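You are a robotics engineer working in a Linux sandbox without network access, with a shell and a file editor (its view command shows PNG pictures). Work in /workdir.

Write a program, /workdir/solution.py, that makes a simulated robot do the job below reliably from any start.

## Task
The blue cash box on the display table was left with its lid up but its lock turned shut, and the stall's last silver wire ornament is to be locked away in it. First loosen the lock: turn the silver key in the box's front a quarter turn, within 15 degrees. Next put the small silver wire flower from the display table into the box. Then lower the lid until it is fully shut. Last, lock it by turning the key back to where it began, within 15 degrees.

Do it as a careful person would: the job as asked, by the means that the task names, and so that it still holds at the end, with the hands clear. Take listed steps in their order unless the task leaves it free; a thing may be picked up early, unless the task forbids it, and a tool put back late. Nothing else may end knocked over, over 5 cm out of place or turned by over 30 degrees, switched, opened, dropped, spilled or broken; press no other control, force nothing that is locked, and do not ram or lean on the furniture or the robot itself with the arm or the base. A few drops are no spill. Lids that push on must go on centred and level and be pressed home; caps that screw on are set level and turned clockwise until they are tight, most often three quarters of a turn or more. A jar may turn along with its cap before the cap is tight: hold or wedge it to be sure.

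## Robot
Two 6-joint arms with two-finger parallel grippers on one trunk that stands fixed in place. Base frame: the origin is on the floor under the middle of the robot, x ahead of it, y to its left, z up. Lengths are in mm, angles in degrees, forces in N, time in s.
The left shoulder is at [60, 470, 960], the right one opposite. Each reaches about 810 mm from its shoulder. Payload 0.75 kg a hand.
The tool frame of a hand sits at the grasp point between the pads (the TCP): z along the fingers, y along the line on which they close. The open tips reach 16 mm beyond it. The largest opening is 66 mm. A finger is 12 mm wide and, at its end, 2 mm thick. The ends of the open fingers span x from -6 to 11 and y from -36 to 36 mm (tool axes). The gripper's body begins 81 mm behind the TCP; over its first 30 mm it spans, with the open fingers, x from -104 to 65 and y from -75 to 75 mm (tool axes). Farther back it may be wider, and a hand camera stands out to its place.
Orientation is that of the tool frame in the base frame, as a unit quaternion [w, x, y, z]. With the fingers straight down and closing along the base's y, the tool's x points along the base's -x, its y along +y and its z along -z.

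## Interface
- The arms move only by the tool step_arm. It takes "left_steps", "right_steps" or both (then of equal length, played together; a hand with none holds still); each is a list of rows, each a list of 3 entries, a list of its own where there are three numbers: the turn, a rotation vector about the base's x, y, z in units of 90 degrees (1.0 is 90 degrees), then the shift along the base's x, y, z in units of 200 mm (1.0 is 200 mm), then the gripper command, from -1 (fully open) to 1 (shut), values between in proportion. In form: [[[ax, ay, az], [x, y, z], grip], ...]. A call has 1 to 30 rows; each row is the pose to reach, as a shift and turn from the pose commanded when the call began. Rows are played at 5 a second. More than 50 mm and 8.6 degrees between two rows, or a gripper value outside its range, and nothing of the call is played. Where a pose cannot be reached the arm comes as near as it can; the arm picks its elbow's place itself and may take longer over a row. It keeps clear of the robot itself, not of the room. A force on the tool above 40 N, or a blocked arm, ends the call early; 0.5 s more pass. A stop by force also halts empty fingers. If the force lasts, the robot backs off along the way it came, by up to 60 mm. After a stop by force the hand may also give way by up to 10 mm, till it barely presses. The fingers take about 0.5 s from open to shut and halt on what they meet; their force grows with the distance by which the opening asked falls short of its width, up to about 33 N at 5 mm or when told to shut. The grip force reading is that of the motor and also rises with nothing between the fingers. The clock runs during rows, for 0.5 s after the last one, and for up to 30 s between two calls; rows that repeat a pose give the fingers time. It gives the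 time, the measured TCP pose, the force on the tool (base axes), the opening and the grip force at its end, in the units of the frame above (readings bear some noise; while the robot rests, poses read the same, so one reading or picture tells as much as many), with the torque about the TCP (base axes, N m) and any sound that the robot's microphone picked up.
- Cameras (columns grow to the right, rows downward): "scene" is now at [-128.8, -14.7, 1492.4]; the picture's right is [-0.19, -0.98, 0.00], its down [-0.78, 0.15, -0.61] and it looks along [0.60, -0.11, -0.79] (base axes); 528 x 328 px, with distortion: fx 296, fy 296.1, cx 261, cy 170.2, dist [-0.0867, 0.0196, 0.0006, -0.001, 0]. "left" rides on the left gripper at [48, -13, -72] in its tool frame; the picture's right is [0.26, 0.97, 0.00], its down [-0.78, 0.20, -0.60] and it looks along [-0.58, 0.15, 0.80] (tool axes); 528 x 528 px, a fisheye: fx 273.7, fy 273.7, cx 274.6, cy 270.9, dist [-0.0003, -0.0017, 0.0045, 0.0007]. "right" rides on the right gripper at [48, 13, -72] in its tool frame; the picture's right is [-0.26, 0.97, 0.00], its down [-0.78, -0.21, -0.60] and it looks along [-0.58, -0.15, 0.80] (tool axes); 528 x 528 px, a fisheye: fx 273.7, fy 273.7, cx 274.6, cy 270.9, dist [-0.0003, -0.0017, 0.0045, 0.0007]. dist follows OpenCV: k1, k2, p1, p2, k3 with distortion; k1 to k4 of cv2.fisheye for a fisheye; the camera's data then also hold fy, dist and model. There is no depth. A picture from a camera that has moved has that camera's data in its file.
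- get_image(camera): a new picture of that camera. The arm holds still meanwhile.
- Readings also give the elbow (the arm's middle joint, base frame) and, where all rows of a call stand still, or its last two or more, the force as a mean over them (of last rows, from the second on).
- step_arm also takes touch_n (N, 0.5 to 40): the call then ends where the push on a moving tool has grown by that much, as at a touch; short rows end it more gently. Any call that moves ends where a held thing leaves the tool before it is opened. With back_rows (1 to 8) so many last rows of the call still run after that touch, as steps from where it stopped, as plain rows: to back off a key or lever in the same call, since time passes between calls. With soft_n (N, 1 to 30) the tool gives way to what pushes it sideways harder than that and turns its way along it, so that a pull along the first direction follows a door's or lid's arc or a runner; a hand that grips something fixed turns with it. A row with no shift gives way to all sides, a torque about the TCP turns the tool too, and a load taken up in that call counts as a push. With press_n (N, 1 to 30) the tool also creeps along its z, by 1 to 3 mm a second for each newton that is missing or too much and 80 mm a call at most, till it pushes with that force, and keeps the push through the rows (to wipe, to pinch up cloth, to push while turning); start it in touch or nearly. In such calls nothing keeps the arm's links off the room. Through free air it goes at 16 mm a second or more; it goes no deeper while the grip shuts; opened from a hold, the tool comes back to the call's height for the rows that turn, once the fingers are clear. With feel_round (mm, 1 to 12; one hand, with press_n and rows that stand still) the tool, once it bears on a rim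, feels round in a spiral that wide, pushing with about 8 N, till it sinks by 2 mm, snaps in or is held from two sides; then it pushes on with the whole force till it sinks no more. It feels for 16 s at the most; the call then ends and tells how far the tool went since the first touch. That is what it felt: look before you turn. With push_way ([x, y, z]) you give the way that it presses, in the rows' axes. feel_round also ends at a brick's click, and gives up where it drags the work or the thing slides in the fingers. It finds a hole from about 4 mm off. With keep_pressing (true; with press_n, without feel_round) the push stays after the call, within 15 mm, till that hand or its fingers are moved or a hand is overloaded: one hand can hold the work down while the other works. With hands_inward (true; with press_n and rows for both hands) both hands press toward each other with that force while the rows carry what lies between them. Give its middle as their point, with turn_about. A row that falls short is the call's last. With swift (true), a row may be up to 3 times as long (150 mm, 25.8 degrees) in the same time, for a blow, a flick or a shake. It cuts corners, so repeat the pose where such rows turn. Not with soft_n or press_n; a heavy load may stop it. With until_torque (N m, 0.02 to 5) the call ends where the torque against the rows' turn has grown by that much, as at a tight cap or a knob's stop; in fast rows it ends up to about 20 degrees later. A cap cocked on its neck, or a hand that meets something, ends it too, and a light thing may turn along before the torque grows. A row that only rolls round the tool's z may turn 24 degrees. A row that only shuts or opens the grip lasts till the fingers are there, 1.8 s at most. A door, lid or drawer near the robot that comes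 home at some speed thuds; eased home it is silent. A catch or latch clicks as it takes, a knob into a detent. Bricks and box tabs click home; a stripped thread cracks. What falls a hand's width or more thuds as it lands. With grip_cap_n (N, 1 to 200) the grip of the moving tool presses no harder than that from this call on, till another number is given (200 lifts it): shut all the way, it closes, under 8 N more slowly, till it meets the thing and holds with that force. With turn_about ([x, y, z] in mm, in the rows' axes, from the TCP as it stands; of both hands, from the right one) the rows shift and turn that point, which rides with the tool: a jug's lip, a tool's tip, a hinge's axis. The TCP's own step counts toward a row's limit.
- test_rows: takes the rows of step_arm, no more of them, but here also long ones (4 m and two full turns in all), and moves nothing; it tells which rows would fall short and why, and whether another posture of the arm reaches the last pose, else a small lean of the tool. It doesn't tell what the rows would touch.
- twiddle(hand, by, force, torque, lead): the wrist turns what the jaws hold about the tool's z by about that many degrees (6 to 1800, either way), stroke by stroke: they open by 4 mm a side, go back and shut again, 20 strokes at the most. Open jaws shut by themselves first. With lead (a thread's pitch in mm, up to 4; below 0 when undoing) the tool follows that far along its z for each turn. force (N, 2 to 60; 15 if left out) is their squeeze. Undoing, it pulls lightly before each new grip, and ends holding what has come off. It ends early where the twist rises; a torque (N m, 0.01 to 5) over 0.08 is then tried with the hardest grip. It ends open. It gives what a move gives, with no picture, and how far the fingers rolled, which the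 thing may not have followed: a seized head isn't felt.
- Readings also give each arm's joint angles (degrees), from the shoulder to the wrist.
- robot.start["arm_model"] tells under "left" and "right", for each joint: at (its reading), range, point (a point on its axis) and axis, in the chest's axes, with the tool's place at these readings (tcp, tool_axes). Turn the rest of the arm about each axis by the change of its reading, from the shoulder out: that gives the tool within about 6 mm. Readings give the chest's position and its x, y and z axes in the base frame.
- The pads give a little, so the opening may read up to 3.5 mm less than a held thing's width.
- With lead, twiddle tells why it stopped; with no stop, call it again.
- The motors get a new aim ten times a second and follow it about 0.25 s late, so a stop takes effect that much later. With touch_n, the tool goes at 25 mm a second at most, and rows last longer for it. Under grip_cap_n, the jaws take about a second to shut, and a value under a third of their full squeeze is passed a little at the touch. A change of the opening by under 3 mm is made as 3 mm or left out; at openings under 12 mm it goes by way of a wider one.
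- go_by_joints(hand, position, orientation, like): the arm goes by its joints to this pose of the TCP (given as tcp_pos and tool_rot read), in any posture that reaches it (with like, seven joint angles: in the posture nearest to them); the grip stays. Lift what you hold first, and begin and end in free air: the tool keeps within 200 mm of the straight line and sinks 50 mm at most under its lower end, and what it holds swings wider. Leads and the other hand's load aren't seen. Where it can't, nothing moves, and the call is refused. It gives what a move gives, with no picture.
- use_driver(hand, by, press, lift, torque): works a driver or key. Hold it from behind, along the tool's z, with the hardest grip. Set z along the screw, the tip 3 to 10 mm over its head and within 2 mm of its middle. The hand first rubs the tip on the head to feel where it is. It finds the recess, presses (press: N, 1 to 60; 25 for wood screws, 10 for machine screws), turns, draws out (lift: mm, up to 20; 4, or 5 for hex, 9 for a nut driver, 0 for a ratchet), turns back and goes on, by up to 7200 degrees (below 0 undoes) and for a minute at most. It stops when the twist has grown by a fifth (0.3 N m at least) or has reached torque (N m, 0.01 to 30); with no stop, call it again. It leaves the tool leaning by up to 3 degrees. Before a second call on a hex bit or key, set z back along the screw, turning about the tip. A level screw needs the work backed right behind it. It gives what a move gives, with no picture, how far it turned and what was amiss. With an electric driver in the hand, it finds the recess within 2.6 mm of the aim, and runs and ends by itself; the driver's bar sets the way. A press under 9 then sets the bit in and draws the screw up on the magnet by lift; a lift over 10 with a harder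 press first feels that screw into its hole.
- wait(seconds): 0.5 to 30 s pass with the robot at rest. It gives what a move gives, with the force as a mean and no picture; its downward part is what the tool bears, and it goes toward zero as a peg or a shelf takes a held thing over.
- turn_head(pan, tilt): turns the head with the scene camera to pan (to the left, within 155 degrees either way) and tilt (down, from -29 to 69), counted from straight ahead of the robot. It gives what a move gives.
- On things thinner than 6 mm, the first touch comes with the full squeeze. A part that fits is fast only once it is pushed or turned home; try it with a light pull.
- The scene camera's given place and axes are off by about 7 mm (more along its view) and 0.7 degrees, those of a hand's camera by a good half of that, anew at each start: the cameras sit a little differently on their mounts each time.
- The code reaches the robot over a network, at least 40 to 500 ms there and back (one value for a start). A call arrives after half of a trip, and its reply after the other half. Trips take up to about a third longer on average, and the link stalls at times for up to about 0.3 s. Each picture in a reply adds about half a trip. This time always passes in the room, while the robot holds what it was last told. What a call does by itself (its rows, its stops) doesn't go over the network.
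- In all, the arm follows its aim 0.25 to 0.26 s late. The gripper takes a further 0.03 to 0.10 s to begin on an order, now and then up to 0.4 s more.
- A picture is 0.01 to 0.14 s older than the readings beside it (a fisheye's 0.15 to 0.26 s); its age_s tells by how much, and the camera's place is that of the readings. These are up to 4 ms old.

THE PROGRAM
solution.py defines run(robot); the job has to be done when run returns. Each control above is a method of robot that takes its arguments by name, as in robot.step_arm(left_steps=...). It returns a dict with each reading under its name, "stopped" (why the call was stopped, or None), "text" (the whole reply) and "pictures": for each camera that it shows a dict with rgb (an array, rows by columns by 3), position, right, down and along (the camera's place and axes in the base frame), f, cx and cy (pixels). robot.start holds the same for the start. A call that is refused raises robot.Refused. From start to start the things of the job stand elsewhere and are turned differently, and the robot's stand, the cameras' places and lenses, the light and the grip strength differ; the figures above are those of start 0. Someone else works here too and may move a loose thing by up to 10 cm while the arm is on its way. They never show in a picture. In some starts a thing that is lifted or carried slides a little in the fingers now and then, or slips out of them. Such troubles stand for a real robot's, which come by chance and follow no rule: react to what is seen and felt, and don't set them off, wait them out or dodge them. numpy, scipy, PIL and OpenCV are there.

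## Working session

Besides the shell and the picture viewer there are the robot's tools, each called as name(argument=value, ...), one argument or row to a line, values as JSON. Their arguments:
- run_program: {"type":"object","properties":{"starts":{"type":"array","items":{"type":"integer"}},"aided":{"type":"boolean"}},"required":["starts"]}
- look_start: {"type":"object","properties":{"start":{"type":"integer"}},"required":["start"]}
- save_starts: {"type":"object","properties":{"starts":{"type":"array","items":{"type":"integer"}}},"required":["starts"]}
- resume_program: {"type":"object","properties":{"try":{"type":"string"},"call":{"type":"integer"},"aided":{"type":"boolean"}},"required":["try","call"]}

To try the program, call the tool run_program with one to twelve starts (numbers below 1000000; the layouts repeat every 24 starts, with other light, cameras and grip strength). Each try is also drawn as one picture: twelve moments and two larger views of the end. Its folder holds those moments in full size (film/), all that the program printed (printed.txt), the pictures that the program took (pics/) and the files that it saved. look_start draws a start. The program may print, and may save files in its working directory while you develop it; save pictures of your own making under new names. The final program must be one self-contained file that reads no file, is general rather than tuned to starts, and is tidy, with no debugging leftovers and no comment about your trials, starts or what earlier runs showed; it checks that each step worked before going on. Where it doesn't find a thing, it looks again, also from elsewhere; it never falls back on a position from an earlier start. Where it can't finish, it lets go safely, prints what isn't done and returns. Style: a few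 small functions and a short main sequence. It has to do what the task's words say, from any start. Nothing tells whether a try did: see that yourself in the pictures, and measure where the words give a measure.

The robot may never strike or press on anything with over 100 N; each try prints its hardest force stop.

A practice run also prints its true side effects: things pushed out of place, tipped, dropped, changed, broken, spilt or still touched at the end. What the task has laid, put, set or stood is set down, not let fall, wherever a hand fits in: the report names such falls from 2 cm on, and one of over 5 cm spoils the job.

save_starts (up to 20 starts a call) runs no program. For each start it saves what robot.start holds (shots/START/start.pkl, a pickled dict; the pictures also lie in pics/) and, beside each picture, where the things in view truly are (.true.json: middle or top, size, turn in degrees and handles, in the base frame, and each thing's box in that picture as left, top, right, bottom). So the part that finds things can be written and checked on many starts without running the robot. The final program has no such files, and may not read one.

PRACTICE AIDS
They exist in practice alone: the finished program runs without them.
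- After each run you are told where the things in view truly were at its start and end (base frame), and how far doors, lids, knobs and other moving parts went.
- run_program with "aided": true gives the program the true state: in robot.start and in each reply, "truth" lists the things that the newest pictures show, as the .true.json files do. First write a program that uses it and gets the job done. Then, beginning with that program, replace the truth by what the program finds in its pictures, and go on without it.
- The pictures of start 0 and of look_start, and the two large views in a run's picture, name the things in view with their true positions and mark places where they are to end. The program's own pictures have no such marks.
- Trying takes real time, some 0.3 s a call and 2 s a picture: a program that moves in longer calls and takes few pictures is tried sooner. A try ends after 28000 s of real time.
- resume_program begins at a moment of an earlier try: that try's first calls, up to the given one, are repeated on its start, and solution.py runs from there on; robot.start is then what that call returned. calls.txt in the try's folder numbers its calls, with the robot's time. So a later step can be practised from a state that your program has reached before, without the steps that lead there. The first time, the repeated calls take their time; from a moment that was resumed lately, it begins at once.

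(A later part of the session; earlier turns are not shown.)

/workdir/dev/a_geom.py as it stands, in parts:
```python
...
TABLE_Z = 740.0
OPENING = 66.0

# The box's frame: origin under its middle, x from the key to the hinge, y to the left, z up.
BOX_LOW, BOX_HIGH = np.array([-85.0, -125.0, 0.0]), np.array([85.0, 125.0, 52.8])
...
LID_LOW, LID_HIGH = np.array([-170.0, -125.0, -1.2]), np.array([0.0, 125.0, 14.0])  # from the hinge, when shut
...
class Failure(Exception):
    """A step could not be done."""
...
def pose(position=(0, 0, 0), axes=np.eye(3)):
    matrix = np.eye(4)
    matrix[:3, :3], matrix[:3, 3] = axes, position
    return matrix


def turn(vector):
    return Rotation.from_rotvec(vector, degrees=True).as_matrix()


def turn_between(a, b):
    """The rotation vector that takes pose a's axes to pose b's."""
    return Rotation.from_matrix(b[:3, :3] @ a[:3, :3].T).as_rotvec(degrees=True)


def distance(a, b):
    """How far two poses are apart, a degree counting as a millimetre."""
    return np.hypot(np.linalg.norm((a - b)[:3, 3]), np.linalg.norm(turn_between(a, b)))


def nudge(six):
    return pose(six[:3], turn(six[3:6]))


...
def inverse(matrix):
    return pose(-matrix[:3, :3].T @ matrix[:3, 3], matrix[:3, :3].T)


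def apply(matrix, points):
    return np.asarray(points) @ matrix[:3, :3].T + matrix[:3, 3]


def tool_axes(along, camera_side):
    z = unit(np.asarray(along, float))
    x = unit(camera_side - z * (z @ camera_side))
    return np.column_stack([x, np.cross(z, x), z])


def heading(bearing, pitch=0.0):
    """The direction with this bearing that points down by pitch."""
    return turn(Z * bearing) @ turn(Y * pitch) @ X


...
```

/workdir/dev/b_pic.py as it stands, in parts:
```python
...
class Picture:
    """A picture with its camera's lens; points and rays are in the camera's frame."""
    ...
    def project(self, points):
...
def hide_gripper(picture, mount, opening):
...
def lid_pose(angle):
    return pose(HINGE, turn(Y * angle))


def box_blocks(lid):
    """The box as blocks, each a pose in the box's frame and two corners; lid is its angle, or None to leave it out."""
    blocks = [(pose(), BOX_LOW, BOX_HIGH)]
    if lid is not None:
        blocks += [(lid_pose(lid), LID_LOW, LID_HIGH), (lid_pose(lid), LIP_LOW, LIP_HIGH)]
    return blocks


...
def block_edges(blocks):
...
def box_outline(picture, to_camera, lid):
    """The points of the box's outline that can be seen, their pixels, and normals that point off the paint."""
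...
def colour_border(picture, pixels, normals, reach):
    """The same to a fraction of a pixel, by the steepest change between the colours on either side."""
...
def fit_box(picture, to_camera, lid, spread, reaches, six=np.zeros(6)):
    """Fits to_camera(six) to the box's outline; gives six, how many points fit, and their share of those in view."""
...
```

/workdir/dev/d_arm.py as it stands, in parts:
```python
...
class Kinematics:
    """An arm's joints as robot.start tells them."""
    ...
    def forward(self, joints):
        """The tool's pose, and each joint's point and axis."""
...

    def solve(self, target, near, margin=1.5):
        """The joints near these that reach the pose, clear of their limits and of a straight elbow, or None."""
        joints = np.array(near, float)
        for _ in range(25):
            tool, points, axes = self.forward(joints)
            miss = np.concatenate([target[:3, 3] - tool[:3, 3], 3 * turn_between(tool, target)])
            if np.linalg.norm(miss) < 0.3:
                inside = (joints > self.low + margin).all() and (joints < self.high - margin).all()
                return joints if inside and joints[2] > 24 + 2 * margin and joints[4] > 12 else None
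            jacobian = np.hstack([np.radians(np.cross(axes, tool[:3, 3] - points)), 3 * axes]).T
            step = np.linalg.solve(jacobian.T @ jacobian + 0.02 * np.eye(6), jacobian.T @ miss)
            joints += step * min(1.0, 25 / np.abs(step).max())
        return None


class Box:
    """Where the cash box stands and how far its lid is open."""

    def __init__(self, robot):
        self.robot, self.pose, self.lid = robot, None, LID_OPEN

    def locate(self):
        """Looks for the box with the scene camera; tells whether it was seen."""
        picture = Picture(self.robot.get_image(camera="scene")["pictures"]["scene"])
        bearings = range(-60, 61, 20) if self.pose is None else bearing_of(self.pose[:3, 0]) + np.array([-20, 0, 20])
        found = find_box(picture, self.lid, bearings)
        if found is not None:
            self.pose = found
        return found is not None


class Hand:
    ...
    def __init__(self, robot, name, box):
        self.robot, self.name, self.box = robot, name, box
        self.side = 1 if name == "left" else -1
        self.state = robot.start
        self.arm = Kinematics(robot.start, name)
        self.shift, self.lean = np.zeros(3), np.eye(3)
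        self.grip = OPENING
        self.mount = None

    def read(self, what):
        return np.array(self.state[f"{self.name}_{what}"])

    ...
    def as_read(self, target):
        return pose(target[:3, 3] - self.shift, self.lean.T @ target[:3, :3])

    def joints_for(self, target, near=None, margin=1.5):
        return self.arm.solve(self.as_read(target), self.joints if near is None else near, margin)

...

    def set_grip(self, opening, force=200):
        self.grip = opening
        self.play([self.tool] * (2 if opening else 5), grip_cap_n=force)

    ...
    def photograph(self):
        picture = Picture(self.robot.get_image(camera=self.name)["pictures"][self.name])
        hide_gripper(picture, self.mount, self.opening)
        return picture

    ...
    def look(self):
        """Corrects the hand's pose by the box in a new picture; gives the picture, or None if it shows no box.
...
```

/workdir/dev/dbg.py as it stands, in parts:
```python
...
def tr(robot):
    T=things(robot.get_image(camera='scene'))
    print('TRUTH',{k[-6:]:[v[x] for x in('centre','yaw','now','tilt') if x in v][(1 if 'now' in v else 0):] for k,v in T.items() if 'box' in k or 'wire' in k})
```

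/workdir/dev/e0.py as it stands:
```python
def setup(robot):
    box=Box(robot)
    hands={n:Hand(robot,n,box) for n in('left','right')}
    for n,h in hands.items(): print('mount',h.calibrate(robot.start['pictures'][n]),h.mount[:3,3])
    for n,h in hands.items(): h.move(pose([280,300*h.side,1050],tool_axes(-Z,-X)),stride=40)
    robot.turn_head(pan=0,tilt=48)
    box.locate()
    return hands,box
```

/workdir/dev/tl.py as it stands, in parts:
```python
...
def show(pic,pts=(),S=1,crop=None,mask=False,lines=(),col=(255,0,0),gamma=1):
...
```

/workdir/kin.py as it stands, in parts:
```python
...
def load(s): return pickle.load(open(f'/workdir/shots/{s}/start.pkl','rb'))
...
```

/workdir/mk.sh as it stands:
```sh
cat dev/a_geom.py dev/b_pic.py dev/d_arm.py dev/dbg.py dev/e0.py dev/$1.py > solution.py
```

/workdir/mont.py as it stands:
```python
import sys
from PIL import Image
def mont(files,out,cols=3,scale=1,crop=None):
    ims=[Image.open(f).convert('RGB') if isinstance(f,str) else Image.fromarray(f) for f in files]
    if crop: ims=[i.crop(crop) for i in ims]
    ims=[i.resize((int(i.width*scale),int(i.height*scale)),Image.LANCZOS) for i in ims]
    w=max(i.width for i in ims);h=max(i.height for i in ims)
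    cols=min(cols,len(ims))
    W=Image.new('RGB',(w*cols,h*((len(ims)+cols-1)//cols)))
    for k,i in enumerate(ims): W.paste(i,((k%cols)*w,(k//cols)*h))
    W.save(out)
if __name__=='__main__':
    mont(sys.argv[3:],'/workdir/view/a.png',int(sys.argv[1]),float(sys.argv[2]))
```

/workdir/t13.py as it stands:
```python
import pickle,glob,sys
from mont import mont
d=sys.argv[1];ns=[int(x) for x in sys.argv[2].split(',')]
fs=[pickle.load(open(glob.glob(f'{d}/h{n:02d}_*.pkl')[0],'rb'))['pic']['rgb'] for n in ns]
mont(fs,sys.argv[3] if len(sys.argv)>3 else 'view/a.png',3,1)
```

```bash
cd /workdir && cp dev/d_arm.py dev/d_arm_old.py && python3 - <<'E'
s=open('dev/d_arm.py').read()
a=s.index('    def solve(self');b=s.index('class Box:')
s=s[:a]+'''    def solve(self, target, near):
        """The joints next to near that reach the pose, or None."""
        joints = np.array(near, float)
        for _ in range(25):
            tool, points, axes = self.forward(joints)
            miss = np.concatenate([target[:3, 3] - tool[:3, 3], 3 * turn_between(tool, target)])
            if np.linalg.norm(miss) < 0.1:
                return joints
            jacobian = np.hstack([np.radians(np.cross(axes, tool[:3, 3] - points)), 3 * axes]).T
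            step = np.linalg.solve(jacobian.T @ jacobian + 0.02 * np.eye(6), jacobian.T @ miss)
            joints += step * min(1.0, 25 / np.abs(step).max())
        return None

    def room(self, joints):
        """How far the joints are from their limits, from a straight elbow and from a straight wrist."""
        if joints is None:
            return -np.inf
        return min((joints - self.low).min(), (self.high - joints).min(), (joints[2] - 20) / 3, (joints[4] - 10) / 2)


'''+s[b:]
a=s.index('    def joints_for(self');b=s.index('    def set_grip(')
s=s[:a]+'''    def joints_for(self, target, near):
        return self.arm.solve(self.as_read(target), near)

    def call(self, control, **arguments):
        reply = getattr(self.robot, control)(**arguments)
        self.state = {**self.state, **reply}
        self.clicked |= "click" in reply["text"]
        return reply["stopped"]

    def take_up_play(self, change):
        """A joint trails its command by its play, on the side that it last came from."""
        self.slack = np.clip(self.slack + 10 * change, -PLAY, PLAY)

    def aims(self, path):
        """The commands that take the tool along the path in spite of the play; the first is the present one."""
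        joints, tool = self.joints, self.tool
        origin = self.arm.forward(joints)[0]
        aims = [self.arm.forward(joints + self.slack)[0]]
        for step in path:
            rotation = turn(self.lean.T @ turn_between(tool, step))
            reached = self.arm.solve(pose((origin + step - tool)[:3, 3], rotation @ origin[:3, :3]), joints)
            if reached is None:
                raise Failure(f"the {self.name} hand cannot reach where it should go")
            self.take_up_play(reached - joints)
            joints = reached
            aims.append(self.arm.forward(joints + self.slack)[0])
        return aims

    def play(self, aims, **options):
        """Plays a row for each aim after the first; gives why the arm was stopped, if it was."""
        for first in range(0, len(aims) - 1, 30):
            rows = [[(turn_between(aims[first], aim) / 90).tolist(), ((aim - aims[first])[:3, 3] / 200).tolist(),
                     1 - 2 * self.grip / OPENING] for aim in aims[first + 1:first + 31]]
            stopped = self.call("step_arm", **{f"{self.name}_steps": rows}, **options)
            if stopped:
                return stopped
        return None

    def move(self, *targets, stride=30.0, **options):
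        """Goes in straight lines through the poses; gives why the arm was stopped, if it was."""
        aims = self.aims(in_steps([self.tool, *targets], stride)[1:])
        return self.play(in_steps(aims, 42), **options)

    def settle(self, target, within=2.0, tries=3):
        """Makes up for what the joints' friction has left of the way."""
        for _ in range(tries):
            if distance(self.tool, target) < within:
                break
            self.move(target)

    def swing(self, target, near):
        """Goes by the joints, through free air, to the pose in the posture next to near."""
        before, joints, aim = self.joints, self.joints_for(target, near), self.as_read(target)
        if self.arm.room(joints) < 0:
            raise Failure(f"the {self.name} hand cannot reach where it should go")
        self.call("go_by_joints", hand=self.name, position=aim[:3, 3].tolist(), like=np.insert(joints, 2, 0).tolist(),
                  orientation=np.roll(Rotation.from_matrix(aim[:3, :3]).as_quat(), 1).tolist())
        self.take_up_play(self.joints - before)

'''+s[b:]
s=s.replace("self.play([self.tool] * (2 if opening else 5), grip_cap_n=force)","self.play([pose()] * (3 if opening else 6), grip_cap_n=force)")
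s=s.replace("        self.mount = None\n","        self.slack = np.zeros(6)\n        self.mount, self.clicked = None, False\n")
open('dev/d_arm.py','w').write(s)
s=open('dev/a_geom.py').read()
s=s.replace("OPENING = 66.0\n","OPENING = 66.0\nPLAY = np.array([0.17, 1.2, 0.45, 0.2, 0.2, 0.2])  # how far each joint trails its command\n")
s=s.replace('''def tool_axes(''','''def in_steps(poses, stride):
    """The poses, with so many between them that no step is over stride mm or a fifth of that in degrees."""
    steps = [poses[0]]
    for a, b in zip(poses, poses[1:]):
        shift, rotation = (b - a)[:3, 3], turn_between(a, b)
        count = int(np.ceil(max(np.linalg.norm(shift), 5 * np.linalg.norm(rotation), 1e-6) / stride))
        steps += [pose(a[:3, 3] + shift * part, turn(rotation * part) @ a[:3, :3])
                  for part in np.arange(1, count + 1) / count]
    return steps


def tool_axes(''')
open('dev/a_geom.py','w').write(s)
E
cat > t14.py <<'E'
for f in ('a_geom','b_pic','d_arm'): exec(open(f'/workdir/dev/{f}.py').read())
from kin import load,truth
np.set_printoptions(precision=0,suppress=True,linewidth=200)
K=Kinematics(load(2),'left')
def fork(B,a,pitch,yaw,y,side,depth=18):
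    p=apply(lid_pose(a),[-170+depth-16*0,y,6]);z=heading(yaw,pitch)
    return B@pose(p,tool_axes(z,side*np.cross(Z,z)))
for c,b in (((586,95),20),((630,52),28),((641,97),33),((569,124),10),((700,60),25)):
  B=pose([*c,740],turn(Z*b))
  for side in (1,-1):
   for yaw in (-20,-40):
    near=np.array([-20,20,60,0,60,90*side]);out=[]
    for a,p in ((105,55),(80,55),(60,50),(30,40),(0,30)):
        q=K.solve(fork(B,a,p,yaw,100,side),near)
        out.append(q)
        if q is not None: near=q
    print(c,side,yaw,*out)
E
python3 t14.py
```

```text
(586, 95) 1 -20 [ 25.  45.  50. -18.  54. 302.] [ 31.  34.  69. -23.  48. 312.] [ 36.  27.  86. -37.  39. 330.] [ 45.  28. 103. -76.  34. 376.] [  50.   40.  108. -107.   44.  414.]
(586, 95) 1 -40 [ 21.  42.  55.  -1.  48. 272.] [ 26.  31.  74.  -6.  40. 279.] [ 31.  24.  91. -16.  26. 293.] [ 38.  24. 110. -99.  14. 381.] [  43.   36.  117. -145.   36.  433.]
(586, 95) -1 -20 [ 25.  45.  50. -18.  54. 122.] [ 31.  34.  69. -23.  48. 132.] [ 36.  27.  86. -37.  39. 150.] [ 45.  28. 103. -76.  34. 196.] [  50.   40.  108. -107.   44.  234.]
(586, 95) -1 -40 [21. 42. 55. -1. 48. 92.] [26. 31. 74. -5. 40. 99.] [ 31.  24.  91. -16.  26. 113.] [ 38.  24. 110. -99.  14. 201.] [  43.   36.  117. -146.   36.  253.]
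(630, 52) 1 -20 None [ 34.  48.  43. -25.  64. 318.] [ 40.  40.  63. -36.  54. 334.] [ 48.  40.  80. -61.  47. 365.] [ 53.  50.  84. -85.  49. 394.]
(630, 52) 1 -40 [ 25.  55.  30.  -9.  60. 285.] [ 31.  42.  55. -14.  51. 294.] [ 36.  35.  73. -25.  38. 309.] [ 44.  34.  91. -69.  25. 359.] [  48.   44.   97. -115.   34.  409.]
(630, 52) -1 -20 None [ 34.  48.  43. -25.  63. 138.] [ 40.  40.  63. -36.  54. 154.] [ 48.  40.  80. -61.  46. 185.] [ 53.  50.  84. -85.  49. 214.]
(630, 52) -1 -40 [ 25.  55.  30.  -8.  60. 105.] [ 30.  42.  55. -14.  51. 114.] [ 36.  35.  73. -25.  38. 129.] [ 44.  34.  91. -69.  25. 179.] [  48.   44.   97. -115.   34.  229.]
(641, 97) 1 -20 [ 25.  54.  32. -23.  66. 312.] [ 31.  43.  53. -27.  60. 322.] [ 37.  37.  69. -38.  53. 338.] [ 46.  38.  84. -63.  47. 369.] [ 50.  48.  87. -85.  51. 397.]
(641, 97) 1 -40 [ 21.  47.  46. -10.  53. 288.] [ 27.  37.  63. -16.  48. 297.] [ 33.  32.  79. -28.  36. 314.] [ 41.  32.  95. -73.  27. 364.] [  46.   43.  101. -114.   36.  411.]
(641, 97) -1 -20 [ 25.  54.  33. -23.  66. 132.] [ 31.  43.  53. -27.  60. 142.] [ 37.  37.  69. -38.  53. 158.] [ 46.  38.  84. -63.  47. 189.] [ 50.  48.  87. -85.  51. 217.]
(641, 97) -1 -40 [ 21.  47.  46. -10.  53. 108.] [ 27.  37.  63. -16.  47. 117.] [ 33.  32.  79. -28.  36. 134.] [ 41.  32.  95. -73.  27. 184.] [  46.   43.  101. -114.   36.  231.]
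(569, 124) 1 -20 [ 22.  43.  53.  -9.  49. 286.] [ 26.  30.  75. -14.  41. 294.] [ 30.  23.  93. -28.  29. 311.] [ 38.  21. 114. -95.  21. 384.] [  42.   35.  121. -135.   41.  430.]
(569, 124) 1 -40 [ 18.  43.  53.   9.  49. 254.] [ 21.  30.  76.   8.  40. 257.] [ 25.  22.  95.   8.  24. 258.] [ 30.  20. 117.  -3.  -7. 272.] [ 32.  33. 125.   3. -38. 269.]
(569, 124) -1 -20 [ 22.  43.  53.  -9.  49. 106.] [ 26.  30.  75. -14.  41. 114.] [ 30.  23.  93. -28.  29. 131.] [ 37.  21. 114. -95.  21. 204.] [  42.   35.  121. -135.   41.  250.]
(569, 124) -1 -40 [18. 43. 53.  9. 49. 74.] [21. 30. 76.  8. 40. 77.] [25. 22. 95.  9. 24. 78.] [ 29.  20. 117.  -4.  -7.  93.] [ 32.  33. 125.   3. -38.  89.]
(700, 60) 1 -20 None None [ 34.  56.  34. -28.  60. 316.] [ 41.  47.  66. -55.  42. 350.] [ 45.  55.  74. -86.  42. 385.]
(700, 60) 1 -40 None None [ 30.  48.  48. -14.  45. 291.] [ 36.  41.  77. -50.  21. 332.] [  39.   49.   86. -120.   24.  405.]
(700, 60) -1 -20 None None [ 34.  56.  34. -28.  60. 136.] [ 41.  47.  66. -55.  42. 170.] [ 45.  54.  74. -86.  42. 205.]
(700, 60) -1 -40 None None [ 30.  48.  48. -13.  45. 111.] [ 36.  41.  77. -50.  21. 152.] [  39.   49.   86. -120.   24.  225.]
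```

```bash
cd /workdir && cat > dev/e7.py <<'E'
def run(robot):
    hands,box=setup(robot)
    h=hands['left']
    def fork(a,pitch,back=0,yaw=-20,y=95):
        p=apply(lid_pose(a),[-170,y,6]);z=heading(yaw,pitch)
        return box.pose@pose(p,tool_axes(z,np.cross(Z,z)))@pose((6-back)*Z)
    h.swing(fork(105,55,110),[25,30,60,-18,54,-58])
    h.look();tr(robot)
    h.move(fork(105,55,50));h.look();tr(robot)
    h.settle(fork(105,55,50));h.look()
    h.move(fork(105,55,0),stride=15);h.settle(fork(105,55,0));h.look();tr(robot)
    for a,p in ((95,55),(85,55),(75,55),(60,50)):
        h.move(fork(a,p),stride=15);h.photograph();tr(robot)
    h.move(fork(60,50,50),stride=10);tr(robot)
    robot.wait(seconds=3);tr(robot);h.photograph()
E
sh mk.sh e7
```

```text
(no output)
```

run_program(
  starts=[7],
  aided=true,
)

```text
start 7: the program ran to its end; ended at 32 s after 37 calls; force stops 0; side effects: none; picture: runs/012_start7/film.png
truly, at the start (base frame, mm): cash box key middle [502.0, 67.0, 774.0], turned to 0.0 degrees (shut 0.0, open 90.0); wire flower middle [588.0, -95.0, 762.0], turned 151.0 degrees; cash box middle [586.0, 95.0, 768.0], turned -70.0 degrees; cash box lid middle [707.0, 139.0, 874.0], turned to 105.0 degrees (shut 0.0, open 105.0)
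truly, at the end (base frame, mm): cash box key middle [501.0, 67.0, 774.0], turned to 0.0 degrees (shut 0.0, open 90.0); wire flower middle [588.0, -95.0, 762.0], turned 151.0 degrees; cash box middle [585.0, 96.0, 768.0], turned -70.0 degrees; cash box lid middle [583.0, 95.0, 823.0], turned to 4.3 degrees (shut 0.0, open 105.0); green flower card middle [775.0, 289.0, 1019.0], turned -90.0 degrees; potted scarlet roses middle [585.0, 409.0, 813.0], turned -90.0 degrees; teal flower card middle [799.0, 231.0, 867.0], turned -90.0 degrees; pink flower card middle [799.0, 231.0, 1107.0], turned -90.0 degrees; card spinner carousel middle [845.0, 259.0, 1022.0], turned to 0.0 degrees (shut 0.0, open 360.0); green and yellow flower card middle [854.0, 183.0, 1019.0], turned 30.0 degrees; teal and red flower card middle [844.0, 313.0, 867.0], turned 150.0 degrees; purple flower card middle [775.0, 289.0, 1220.0], turned -90.0 degrees; pink and red flower card middle [844.0, 313.0, 1107.0], turned 150.0 degrees; teal and yellow flower card middle [892.0, 233.0, 867.0], turned 30.0 degrees; potted pink roses middle [538.0, -250.0, 814.0], turned -90.0 degrees; black loop flower middle [564.0, -513.0, 836.0], turned -89.0 degrees
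truly, parts that move: cash box key turns from 0 (shut) to 90 (open) degrees: 0 at the start, 0 to 0 on the way, 0 at the end; cash box lid turns from 0 (shut) to 105 (open) degrees: 105 at the start, 4.3 to 105 on the way, 4.3 at the end; card spinner carousel turns from 0 (shut) to 360 (open) degrees: 0 at the start, 0 to 0 on the way, 0 at the end
: [[586.0, 95.0, 768.0], -70.0, 0], 'ox lid': [105.0]}
  [13.0] l step_arm  box-rel [111.1 101.9 252.8] q [ 26.  37.  56. -16.  55. -55.] w 66.0 0.1 F [-13.   7.   0.] M [0.2 0.4 0.1]  
  photo 3
    fit [ -0.9 -14.7   7.1  -1.   -0.5  -1.4] 73 0.45
  locate True (array([577.6,  99.1, 740. ]), np.float64(19.7))
    fit [ -0.6 -14.3   7.2  -1.   -0.5  -1.4] 72 0.44
  [15.8] l step_arm  box-rel [136.2  96.3 208.9] q [ 24.  44.  52. -16.  52. -56.] w 66.0 0.1 F [-22.   9.  -0.] M [0.3 0.3 0.1]  
  [16.6] l step_arm  box-rel [137.9  91.6 211.5] q [ 25.  45.  49. -16.  54. -56.] w 66.0 0.0 F [-25.  12.  -4.] M [-0.1 -0.3 -0. ]  
  [17.4] l step_arm  box-rel [139.3  94.7 212.2] q [ 24.  45.  49. -16.  54. -56.] w 66.0 0.1 F [ 0. -2. -6.] M [-0.2 -0.3 -0.1]  
  photo 4
    fit [ -0.6 -28.5 -39.8   0.7   7.2  -7.2] 71 0.43
  locate True (array([577.4,  99.1, 740. ]), np.float64(19.7))
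    fit [ -0.5 -28.5 -40.    0.7   7.2  -7.2] 69 0.41
TRUTH {'ox key': [0.0], 'flower': [[588.0, -95.0, 762.0], 151.0, 0], 'sh box': [[586.0, 95.0, 768.0], -70.0, 0], 'ox lid': [105.0]}
  [20.1] l step_arm  box-rel [111.3  94.1 217.9] q [ 27.  40.  58. -18.  51. -52.] w 66.0 0.0 F [ 26. -12.   2.] M [0.1 0.4 0.1]  
  photo 5
TRUTH {'ox key': [0.0], 'flower': [[588.0, -95.0, 762.0], 151.0, 0], 'sh box': [[586.0, 95.0, 768.0], -70.0, 0], 'ox lid': [99.2]}
  [21.8] l step_arm  box-rel [ 79.   94.1 224.2] q [ 29.  34.  68. -21.  48. -48.] w 66.0 0.1 F [ 22. -10.   2.] M [0.2 0.3 0.2]  
  photo 6
TRUTH {'ox key': [0.0], 'flower': [[588.0, -95.0, 762.0], 151.0, 0], 'sh box': [[586.0, 95.0, 768.0], -70.0, 0], 'ox lid': [87.6]}
  [23.4] l step_arm  box-rel [ 50.1  93.3 218.1] q [ 32.  30.  75. -24.  46. -42.] w 66.0 0.1 F [ 19. -11.   1.] M [0.2 0.4 0.2]  
  photo 7
TRUTH {'flower': [[588.0, -95.0, 762.0], 151.0, 0], 'sh box': [[586.0, 95.0, 768.0], -70.0, 0], 'ox lid': [76.6]}
  [25.3] l step_arm  box-rel [  4.5  92.1 196.9] q [ 37.  26.  88. -36.  39. -26.] w 66.0 0.0 F [ 14. -11.  -2.] M [0.2 0.3 0.3]  
  photo 8
TRUTH {'flower': [[588.0, -95.0, 762.0], 151.0, 0], 'sh box': [[586.0, 95.0, 768.0], -70.0, 0], 'ox lid': [46.5]}
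  [27.6] l step_arm  box-rel [-18.1 105.8 239.5] q [ 39.  18.  92. -36.  42. -26.] w 66.0 0.0 F [ 14. -10.  -3.] M [-0.2 -0.3 -0.2]  
TRUTH {'flower': [[588.0, -95.0, 762.0], 151.0, 0], 'sh box': [[585.0, 96.0, 768.0], -70.0, 0], 'ox lid': [4.3]}
TRUTH {'flower': [[588.0, -95.0, 762.0], 151.0, 0], 'sh box': [[585.0, 96.0, 768.0], -70.0, 0], 'ox lid': [4.3]}
  photo 9
```

```bash
cd /workdir && cat runs/012_start7/printed.txt | cut -c1-200; python3 t13.py runs/012_start7 1,2,4,6,8,9
```

```text
mount True [ 45.9 -10.2 -71. ]
mount True [ 51.2  16.2 -73. ]
  [2.0] l step_arm  box-rel [ 278.5  301.5 1054.3] q [ 38. -16. 108.   0.  88.  38.] w 66.0 0.0 F [ 9. -8.  5.] M [0.3 0.3 0. ]  
  [3.9] r step_arm  box-rel [ 277.9 -299.8 1057.1] q [ 38. -16. 108.   1.  88.  38.] w 66.0 0.0 F [10.  8.  7.] M [-0.3  0.2 -0. ]  
  locate True (array([577.7,  99.2, 740. ]), np.float64(19.7))
  [8.8] l go_by_joints  box-rel [ 74.8 116.  292.2] q [ 28.  29.  60. -17.  62. -58.] w 66.0 0.2 F [-17.   9.  -6.] M [0.1 0.4 0.2]  
  photo 1
    fit [-3.3  2.6 -8.3  0.1  1.1  4.3] 126 0.63
TRUTH {'flower': [[588.0, -95.0, 762.0], 151.0, 0], 'sh box': [[586.0, 95.0, 768.0], -70.0, 0], 'ox lid': [105.0]}
  [10.6] l step_arm  box-rel [110.2 106.6 252.1] q [ 26.  36.  57. -17.  55. -55.] w 66.0 0.1 F [-20.   9.  -3.] M [0.3 0.3 0.1]  
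  photo 2
    fit [ -1.9 -17.   -5.8  -0.8   1.3  -2.8] 78 0.46
  locate True (array([577. ,  98.9, 740. ]), np.float64(19.7))
    fit [ -2.  -16.9  -2.6  -1.    0.7  -2.5] 75 0.44
TRUTH {'ox key': [0.0], 'flower': [[588.0, -95.0, 762.0], 151.0, 0], 'sh box': [[586.0, 95.0, 768.0], -70.0, 0], 'ox lid': [105.0]}
  [13.0] l step_arm  box-rel [111.1 101.9 252.8] q [ 26.  37.  56. -16.  55. -55.] w 66.0 0.1 F [-13.   7.   0.] M [0.2 0.4 0.1]  
  photo 3
    fit [ -0.9 -14.7   7.1  -1.   -0.5  -1.4] 73 0.45
  locate True (array([577.6,  99.1, 740. ]), np.float64(19.7))
    fit [ -0.6 -14.3   7.2  -1.   -0.5  -1.4] 72 0.44
  [15.8] l step_arm  box-rel [136.2  96.3 208.9] q [ 24.  44.  52. -16.  52. -56.] w 66.0 0.1 F [-22.   9.  -0.] M [0.3 0.3 0.1]  
  [16.6] l step_arm  box-rel [137.9  91.6 211.5] q [ 25.  45.  49. -16.  54. -56.] w 66.0 0.0 F [-25.  12.  -4.] M [-0.1 -0.3 -0. ]  
  [17.4] l step_arm  box-rel [139.3  94.7 212.2] q [ 24.  45.  49. -16.  54. -56.] w 66.0 0.1 F [ 0. -2. -6.] M [-0.2 -0.3 -0.1]  
  photo 4
    fit [ -0.6 -28.5 -39.8   0.7   7.2  -7.2] 71 0.43
  locate True (array([577.4,  99.1, 740. ]), np.float64(19.7))
    fit [ -0.5 -28.5 -40.    0.7   7.2  -7.2] 69 0.41
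TRUTH {'ox key': [0.0], 'flower': [[588.0, -95.0, 762.0], 151.0, 0], 'sh box': [[586.0, 95.0, 768.0], -70.0, 0], 'ox lid': [105.0]}
  [20.1] l step_arm  box-rel [111.3  94.1 217.9] q [ 27.  40.  58. -18.  51. -52.] w 66.0 0.0 F [ 26. -12.   2.] M [0.1 0.4 0.1]  
  photo 5
TRUTH {'ox key': [0.0], 'flower': [[588.0, -95.0, 762.0], 151.0, 0], 'sh box': [[586.0, 95.0, 768.0], -70.0, 0], 'ox lid': [99.2]}
  [21.8] l step_arm  box-rel [ 79.   94.1 224.2] q [ 29.  34.  68. -21.  48. -48.] w 66.0 0.1 F [ 22. -10.   2.] M [0.2 0.3 0.2]  
  photo 6
TRUTH {'ox key': [0.0], 'flower': [[588.0, -95.0, 762.0], 151.0, 0], 'sh box': [[586.0, 95.0, 768.0], -70.0, 0], 'ox lid': [87.6]}
  [23.4] l step_arm  box-rel [ 50.1  93.3 218.1] q [ 32.  30.  75. -24.  46. -42.] w 66.0 0.1 F [ 19. -11.   1.] M [0.2 0.4 0.2]  
  photo 7
TRUTH {'flower': [[588.0, -95.0, 762.0], 151.0, 0], 'sh box': [[586.0, 95.0, 768.0], -70.0, 0], 'ox lid': [76.6]}
  [25.3] l step_arm  box-rel [  4.5  92.1 196.9] q [ 37.  26.  88. -36.  39. -26.] w 66.0 0.0 F [ 14. -11.  -2.] M [0.2 0.3 0.3]  
  photo 8
TRUTH {'flower': [[588.0, -95.0, 762.0], 151.0, 0], 'sh box': [[586.0, 95.0, 768.0], -70.0, 0], 'ox lid': [46.5]}
  [27.6] l step_arm  box-rel [-18.1 105.8 239.5] q [ 39.  18.  92. -36.  42. -26.] w 66.0 0.0 F [ 14. -10.  -3.] M [-0.2 -0.3 -0.2]  
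TRUTH {'flower': [[588.0, -95.0, 762.0], 151.0, 0], 'sh box': [[585.0, 96.0, 768.0], -70.0, 0], 'ox lid': [4.3]}
TRUTH {'flower': [[588.0, -95.0, 762.0], 151.0, 0], 'sh box': [[585.0, 96.0, 768.0], -70.0, 0], 'ox lid': [4.3]}
  photo 9
```

View /workdir/view/a.png

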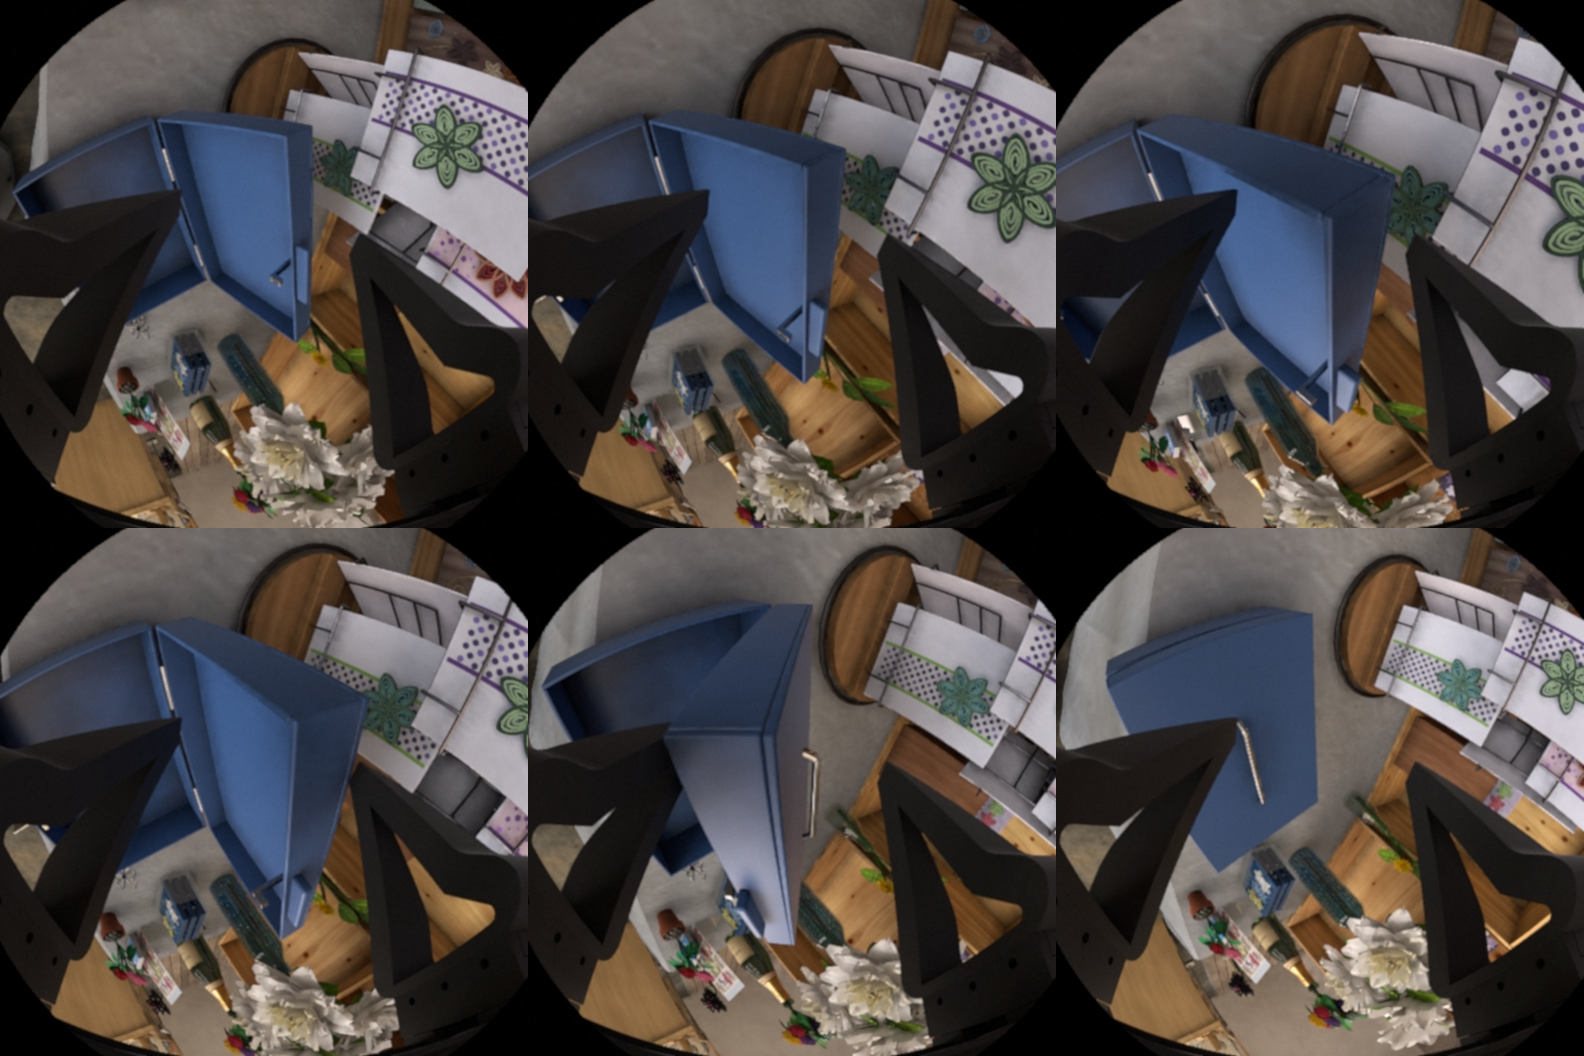

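```bash
cd /workdir && cat > t15.py <<'E'
for f in ('a_geom','b_pic','d_arm','tl'): exec(open(f'/workdir/dev/{f}.py').read())
D=[pickle.load(open(f,'rb')) for f in sorted(glob.glob('runs/012_start7/h*.pkl'))]
def fit(d,lid):
    p=Picture(d['pic']);hide_gripper(p,d['mount'],d['opening'])
    tc=lambda s:inverse(d['tool']@nudge(s)@d['mount'])@d['box']
    six,c,sh=fit_box(p,tc,lid,np.repeat([14.,5.],3),(50,30,18,10,6,3,2))
    return p,tc(six),six,c,sh
for th in (14,18,20,21,22,23,24,26):
    LID_HIGH[2]=th
    print(th,[(r[3],round(r[4],2),r[2].round().tolist()) for r in (fit(D[i],l) for i,l in ((0,105),(1,105),(3,105),(8,4.3)))])
E
python3 t15.py
```

```text
14 [(126, np.float64(0.63), [-3.0, 3.0, -8.0, 0.0, 1.0, 4.0]), (78, np.float64(0.46), [-2.0, -17.0, -6.0, -1.0, 1.0, -3.0]), (71, np.float64(0.43), [-1.0, -29.0, -40.0, 1.0, 7.0, -7.0]), (150, np.float64(0.87), [3.0, -19.0, 8.0, -2.0, -0.0, -1.0])]
18 [(135, np.float64(0.67), [-1.0, 1.0, -7.0, -0.0, 1.0, 4.0]), (94, np.float64(0.56), [0.0, -15.0, -5.0, -1.0, 1.0, -2.0]), (73, np.float64(0.44), [2.0, -21.0, -25.0, -0.0, 4.0, -5.0]), (154, np.float64(0.89), [3.0, -15.0, 5.0, -1.0, -0.0, -1.0])]
20 [(136, np.float64(0.68), [0.0, 1.0, -7.0, -0.0, 0.0, 4.0]), (104, np.float64(0.62), [0.0, 0.0, 2.0, 1.0, -1.0, 0.0]), (72, np.float64(0.44), [3.0, -20.0, -23.0, -0.0, 4.0, -5.0]), (155, np.float64(0.91), [3.0, -14.0, 4.0, -1.0, -0.0, -1.0])]
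21 [(138, np.float64(0.69), [1.0, 1.0, -6.0, -0.0, 0.0, 4.0]), (111, np.float64(0.66), [1.0, -0.0, 2.0, 1.0, -1.0, 0.0]), (73, np.float64(0.44), [3.0, -19.0, -22.0, -0.0, 4.0, -4.0]), (149, np.float64(0.89), [3.0, -13.0, 3.0, -1.0, -0.0, -1.0])]
22 [(139, np.float64(0.7), [1.0, 0.0, -6.0, -0.0, 0.0, 4.0]), (112, np.float64(0.66), [1.0, -0.0, 2.0, 1.0, -1.0, 0.0]), (74, np.float64(0.45), [4.0, -17.0, -17.0, -1.0, 3.0, -4.0]), (147, np.float64(0.89), [3.0, -12.0, 2.0, -1.0, -0.0, -1.0])]
23 [(139, np.float64(0.69), [2.0, 0.0, -6.0, -0.0, 0.0, 4.0]), (114, np.float64(0.67), [2.0, -0.0, 4.0, 1.0, -1.0, 0.0]), (76, np.float64(0.46), [4.0, -17.0, -17.0, -0.0, 3.0, -4.0]), (152, np.float64(0.9), [3.0, -11.0, 1.0, -1.0, -0.0, -1.0])]
24 [(143, np.float64(0.71), [2.0, -1.0, -7.0, -0.0, 0.0, 4.0]), (112, np.float64(0.65), [3.0, -0.0, 5.0, 1.0, -1.0, 0.0]), (75, np.float64(0.45), [5.0, -17.0, -16.0, -1.0, 2.0, -3.0]), (156, np.float64(0.93), [3.0, -10.0, 1.0, -1.0, -0.0, -1.0])]
26 [(151, np.float64(0.75), [3.0, -8.0, -7.0, -1.0, 0.0, 3.0]), (123, np.float64(0.72), [4.0, -10.0, -0.0, -1.0, -1.0, -1.0]), (78, np.float64(0.47), [6.0, -16.0, -17.0, -0.0, 2.0, -3.0]), (165, np.float64(0.98), [3.0, -9.0, -1.0, -1.0, -0.0, -1.0])]
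```

```bash
cd /workdir && cat >> t15.py <<'E'
for th in (25,26,27,28,29,30,32):
    LID_HIGH[2]=th
    print(th,[(r[3],round(float(r[4]),2),r[2].round().tolist()) for r in (fit(D[i],l) for i,l in ((0,105),(1,105),(3,105),(8,4.3)))])
LID_HIGH[2]=27
out=[]
for i,l in ((0,105),(1,105),(3,105),(8,4.3)):
    p,tc,six,c,sh=fit(D[i],l)
    pts,_=block_edges(box_blocks(l))
    out.append(show(p,p.project(apply(tc,pts)),S=2,crop=(0,50,400,450),gamma=.7))
mont(out,'view/a.png',2,1)
E
python3 t15.py | tail -7
```

```text
25 [(136, 0.69, [4.0, -5.0, -3.0, -1.0, -0.0, 4.0]), (115, 0.68, [4.0, -1.0, 5.0, 1.0, -1.0, 0.0]), (75, 0.45, [5.0, -17.0, -18.0, -0.0, 3.0, -3.0]), (158, 0.95, [3.0, -10.0, -0.0, -1.0, -0.0, -1.0])]
26 [(151, 0.75, [3.0, -8.0, -7.0, -1.0, 0.0, 3.0]), (123, 0.72, [4.0, -10.0, -0.0, -1.0, -1.0, -1.0]), (78, 0.47, [6.0, -16.0, -17.0, -0.0, 2.0, -3.0]), (165, 0.98, [3.0, -9.0, -1.0, -1.0, -0.0, -1.0])]
27 [(165, 0.77, [4.0, -7.0, -6.0, -1.0, -0.0, 3.0]), (111, 0.65, [5.0, -6.0, 4.0, -1.0, -1.0, -0.0]), (87, 0.54, [6.0, -14.0, -12.0, -1.0, 1.0, -3.0]), (162, 0.96, [3.0, -8.0, -2.0, -1.0, -0.0, -1.0])]
28 [(167, 0.78, [5.0, -7.0, -6.0, -1.0, -0.0, 3.0]), (125, 0.74, [6.0, -8.0, 3.0, -1.0, -1.0, -1.0]), (89, 0.58, [6.0, -12.0, -6.0, -1.0, 0.0, -2.0]), (165, 0.98, [3.0, -7.0, -2.0, -1.0, -0.0, -1.0])]
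29 [(169, 0.8, [5.0, -8.0, -7.0, -2.0, -0.0, 3.0]), (116, 0.67, [6.0, -8.0, 3.0, -1.0, -1.0, -1.0]), (98, 0.64, [6.0, -10.0, -3.0, -1.0, -0.0, -1.0]), (167, 0.98, [4.0, -6.0, -3.0, -1.0, -0.0, -1.0])]
30 [(158, 0.82, [5.0, -8.0, -8.0, -2.0, -0.0, 3.0]), (122, 0.66, [7.0, -8.0, 1.0, -1.0, -1.0, -1.0]), (101, 0.66, [6.0, -9.0, -1.0, -1.0, -1.0, -1.0]), (163, 0.95, [4.0, -6.0, -4.0, -1.0, -0.0, -1.0])]
32 [(155, 0.79, [6.0, -7.0, -10.0, -2.0, 0.0, 3.0]), (118, 0.72, [8.0, -8.0, -0.0, -1.0, -1.0, -1.0]), (113, 0.74, [6.0, -7.0, 2.0, -1.0, -1.0, -1.0]), (164, 0.95, [4.0, -4.0, -5.0, -1.0, -0.0, -1.0])]
```

View /workdir/view/a.png

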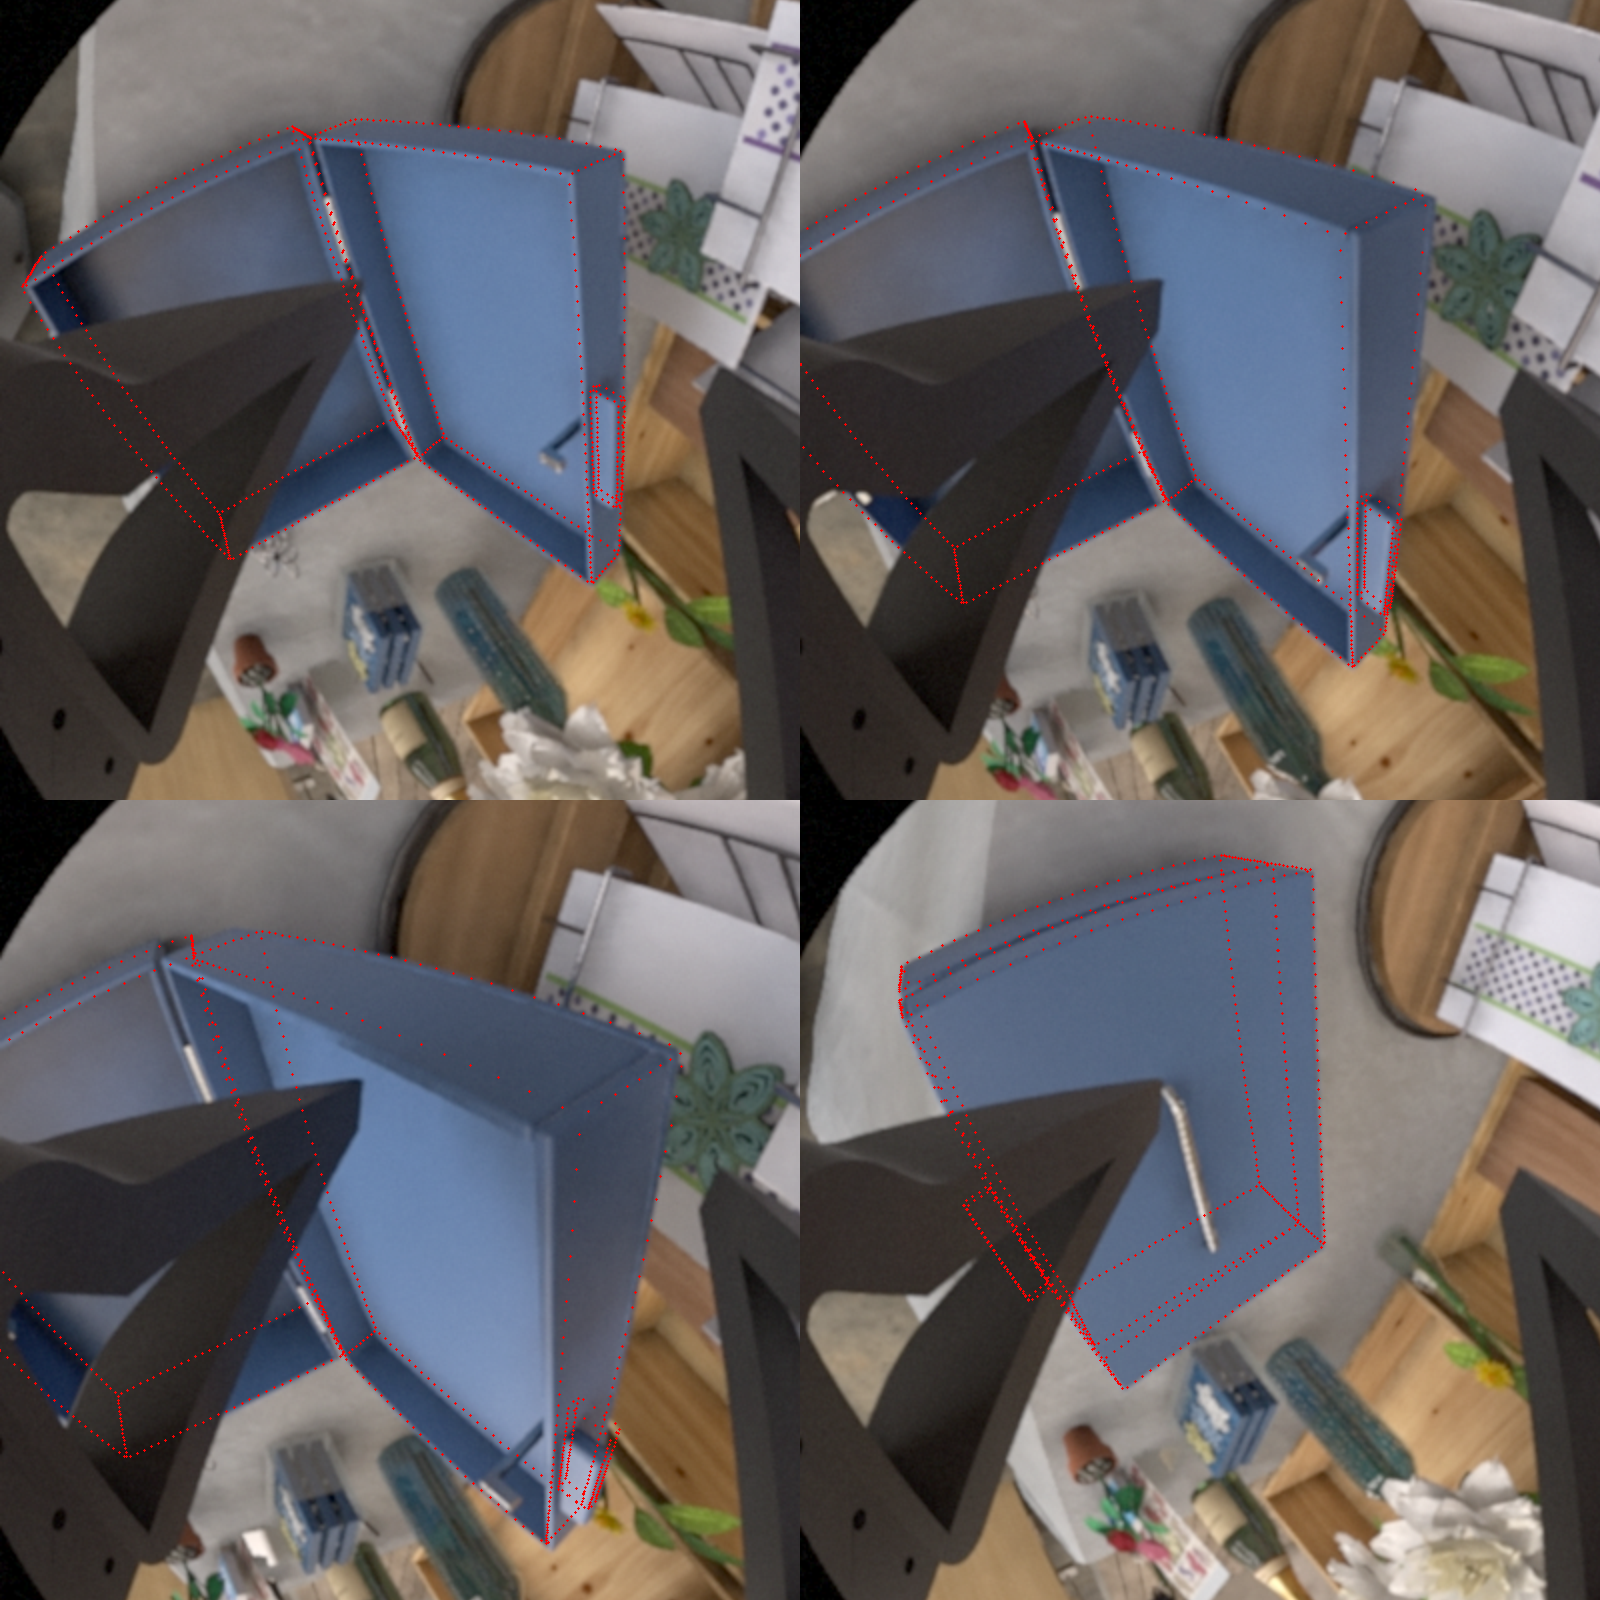

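```bash
cd /workdir && cat > t16.py <<'E'
for f in ('a_geom','b_pic','d_arm','tl'): exec(open(f'/workdir/dev/{f}.py').read())
D=[pickle.load(open(f,'rb')) for f in sorted(glob.glob('runs/012_start7/h*.pkl'))]
def fit(d,lid):
    p=Picture(d['pic']);hide_gripper(p,d['mount'],d['opening'])
    tc=lambda s:inverse(d['tool']@nudge(s)@d['mount'])@d['box']
    six,c,sh=fit_box(p,tc,lid,np.repeat([14.,5.],3),(50,30,18,10,6,3,2,2))
    pts,px,n=box_outline(p,tc(six),lid);t,f=colour_border(p,px,n,2.5)
    r=((t-px)*n).sum(1)[f]
    return p,tc(six),six,c,sh,np.mean(np.minimum(np.abs(r),1.5))
for th in (28,30,31,32,33,34,35,36,38):
    LID_HIGH[2]=th
    print(th,[(r[3],round(float(r[4]),2),round(float(r[5]),2)) for r in (fit(D[i],l) for i,l in ((0,105),(1,105),(2,105),(3,105),(8,4.3)))])
LID_HIGH[2]=33
out=[]
for i,l in ((1,105),(3,105)):
    p,tc,six,c,sh,_=fit(D[i],l)
    pts,_=block_edges(box_blocks(l))
    out.append(show(p,p.project(apply(tc,pts)),S=3,crop=(100,80,380,440),gamma=.7))
mont(out,'view/a.png',2,1)
E
python3 t16.py
```

```text
28 [(164, 0.77, 0.48), (127, 0.75, 0.43), (110, 0.66, 0.47), (88, 0.58, 0.6), (162, 0.96, 0.36)]
30 [(159, 0.82, 0.44), (123, 0.66, 0.49), (128, 0.7, 0.47), (108, 0.71, 0.55), (165, 0.96, 0.35)]
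31 [(155, 0.8, 0.47), (126, 0.68, 0.46), (130, 0.71, 0.38), (113, 0.75, 0.53), (162, 0.95, 0.35)]
32 [(152, 0.78, 0.51), (123, 0.75, 0.43), (127, 0.78, 0.35), (110, 0.72, 0.48), (163, 0.94, 0.35)]
33 [(145, 0.74, 0.53), (122, 0.74, 0.47), (129, 0.79, 0.37), (112, 0.73, 0.49), (161, 0.93, 0.36)]
34 [(139, 0.71, 0.59), (110, 0.66, 0.53), (121, 0.75, 0.45), (103, 0.67, 0.61), (160, 0.93, 0.36)]
35 [(130, 0.66, 0.56), (112, 0.67, 0.59), (107, 0.65, 0.48), (98, 0.63, 0.65), (161, 0.92, 0.37)]
36 [(132, 0.67, 0.55), (105, 0.62, 0.58), (108, 0.66, 0.51), (111, 0.67, 0.61), (160, 0.91, 0.38)]
38 [(128, 0.64, 0.58), (104, 0.62, 0.65), (98, 0.59, 0.57), (113, 0.68, 0.56), (156, 0.88, 0.41)]
```

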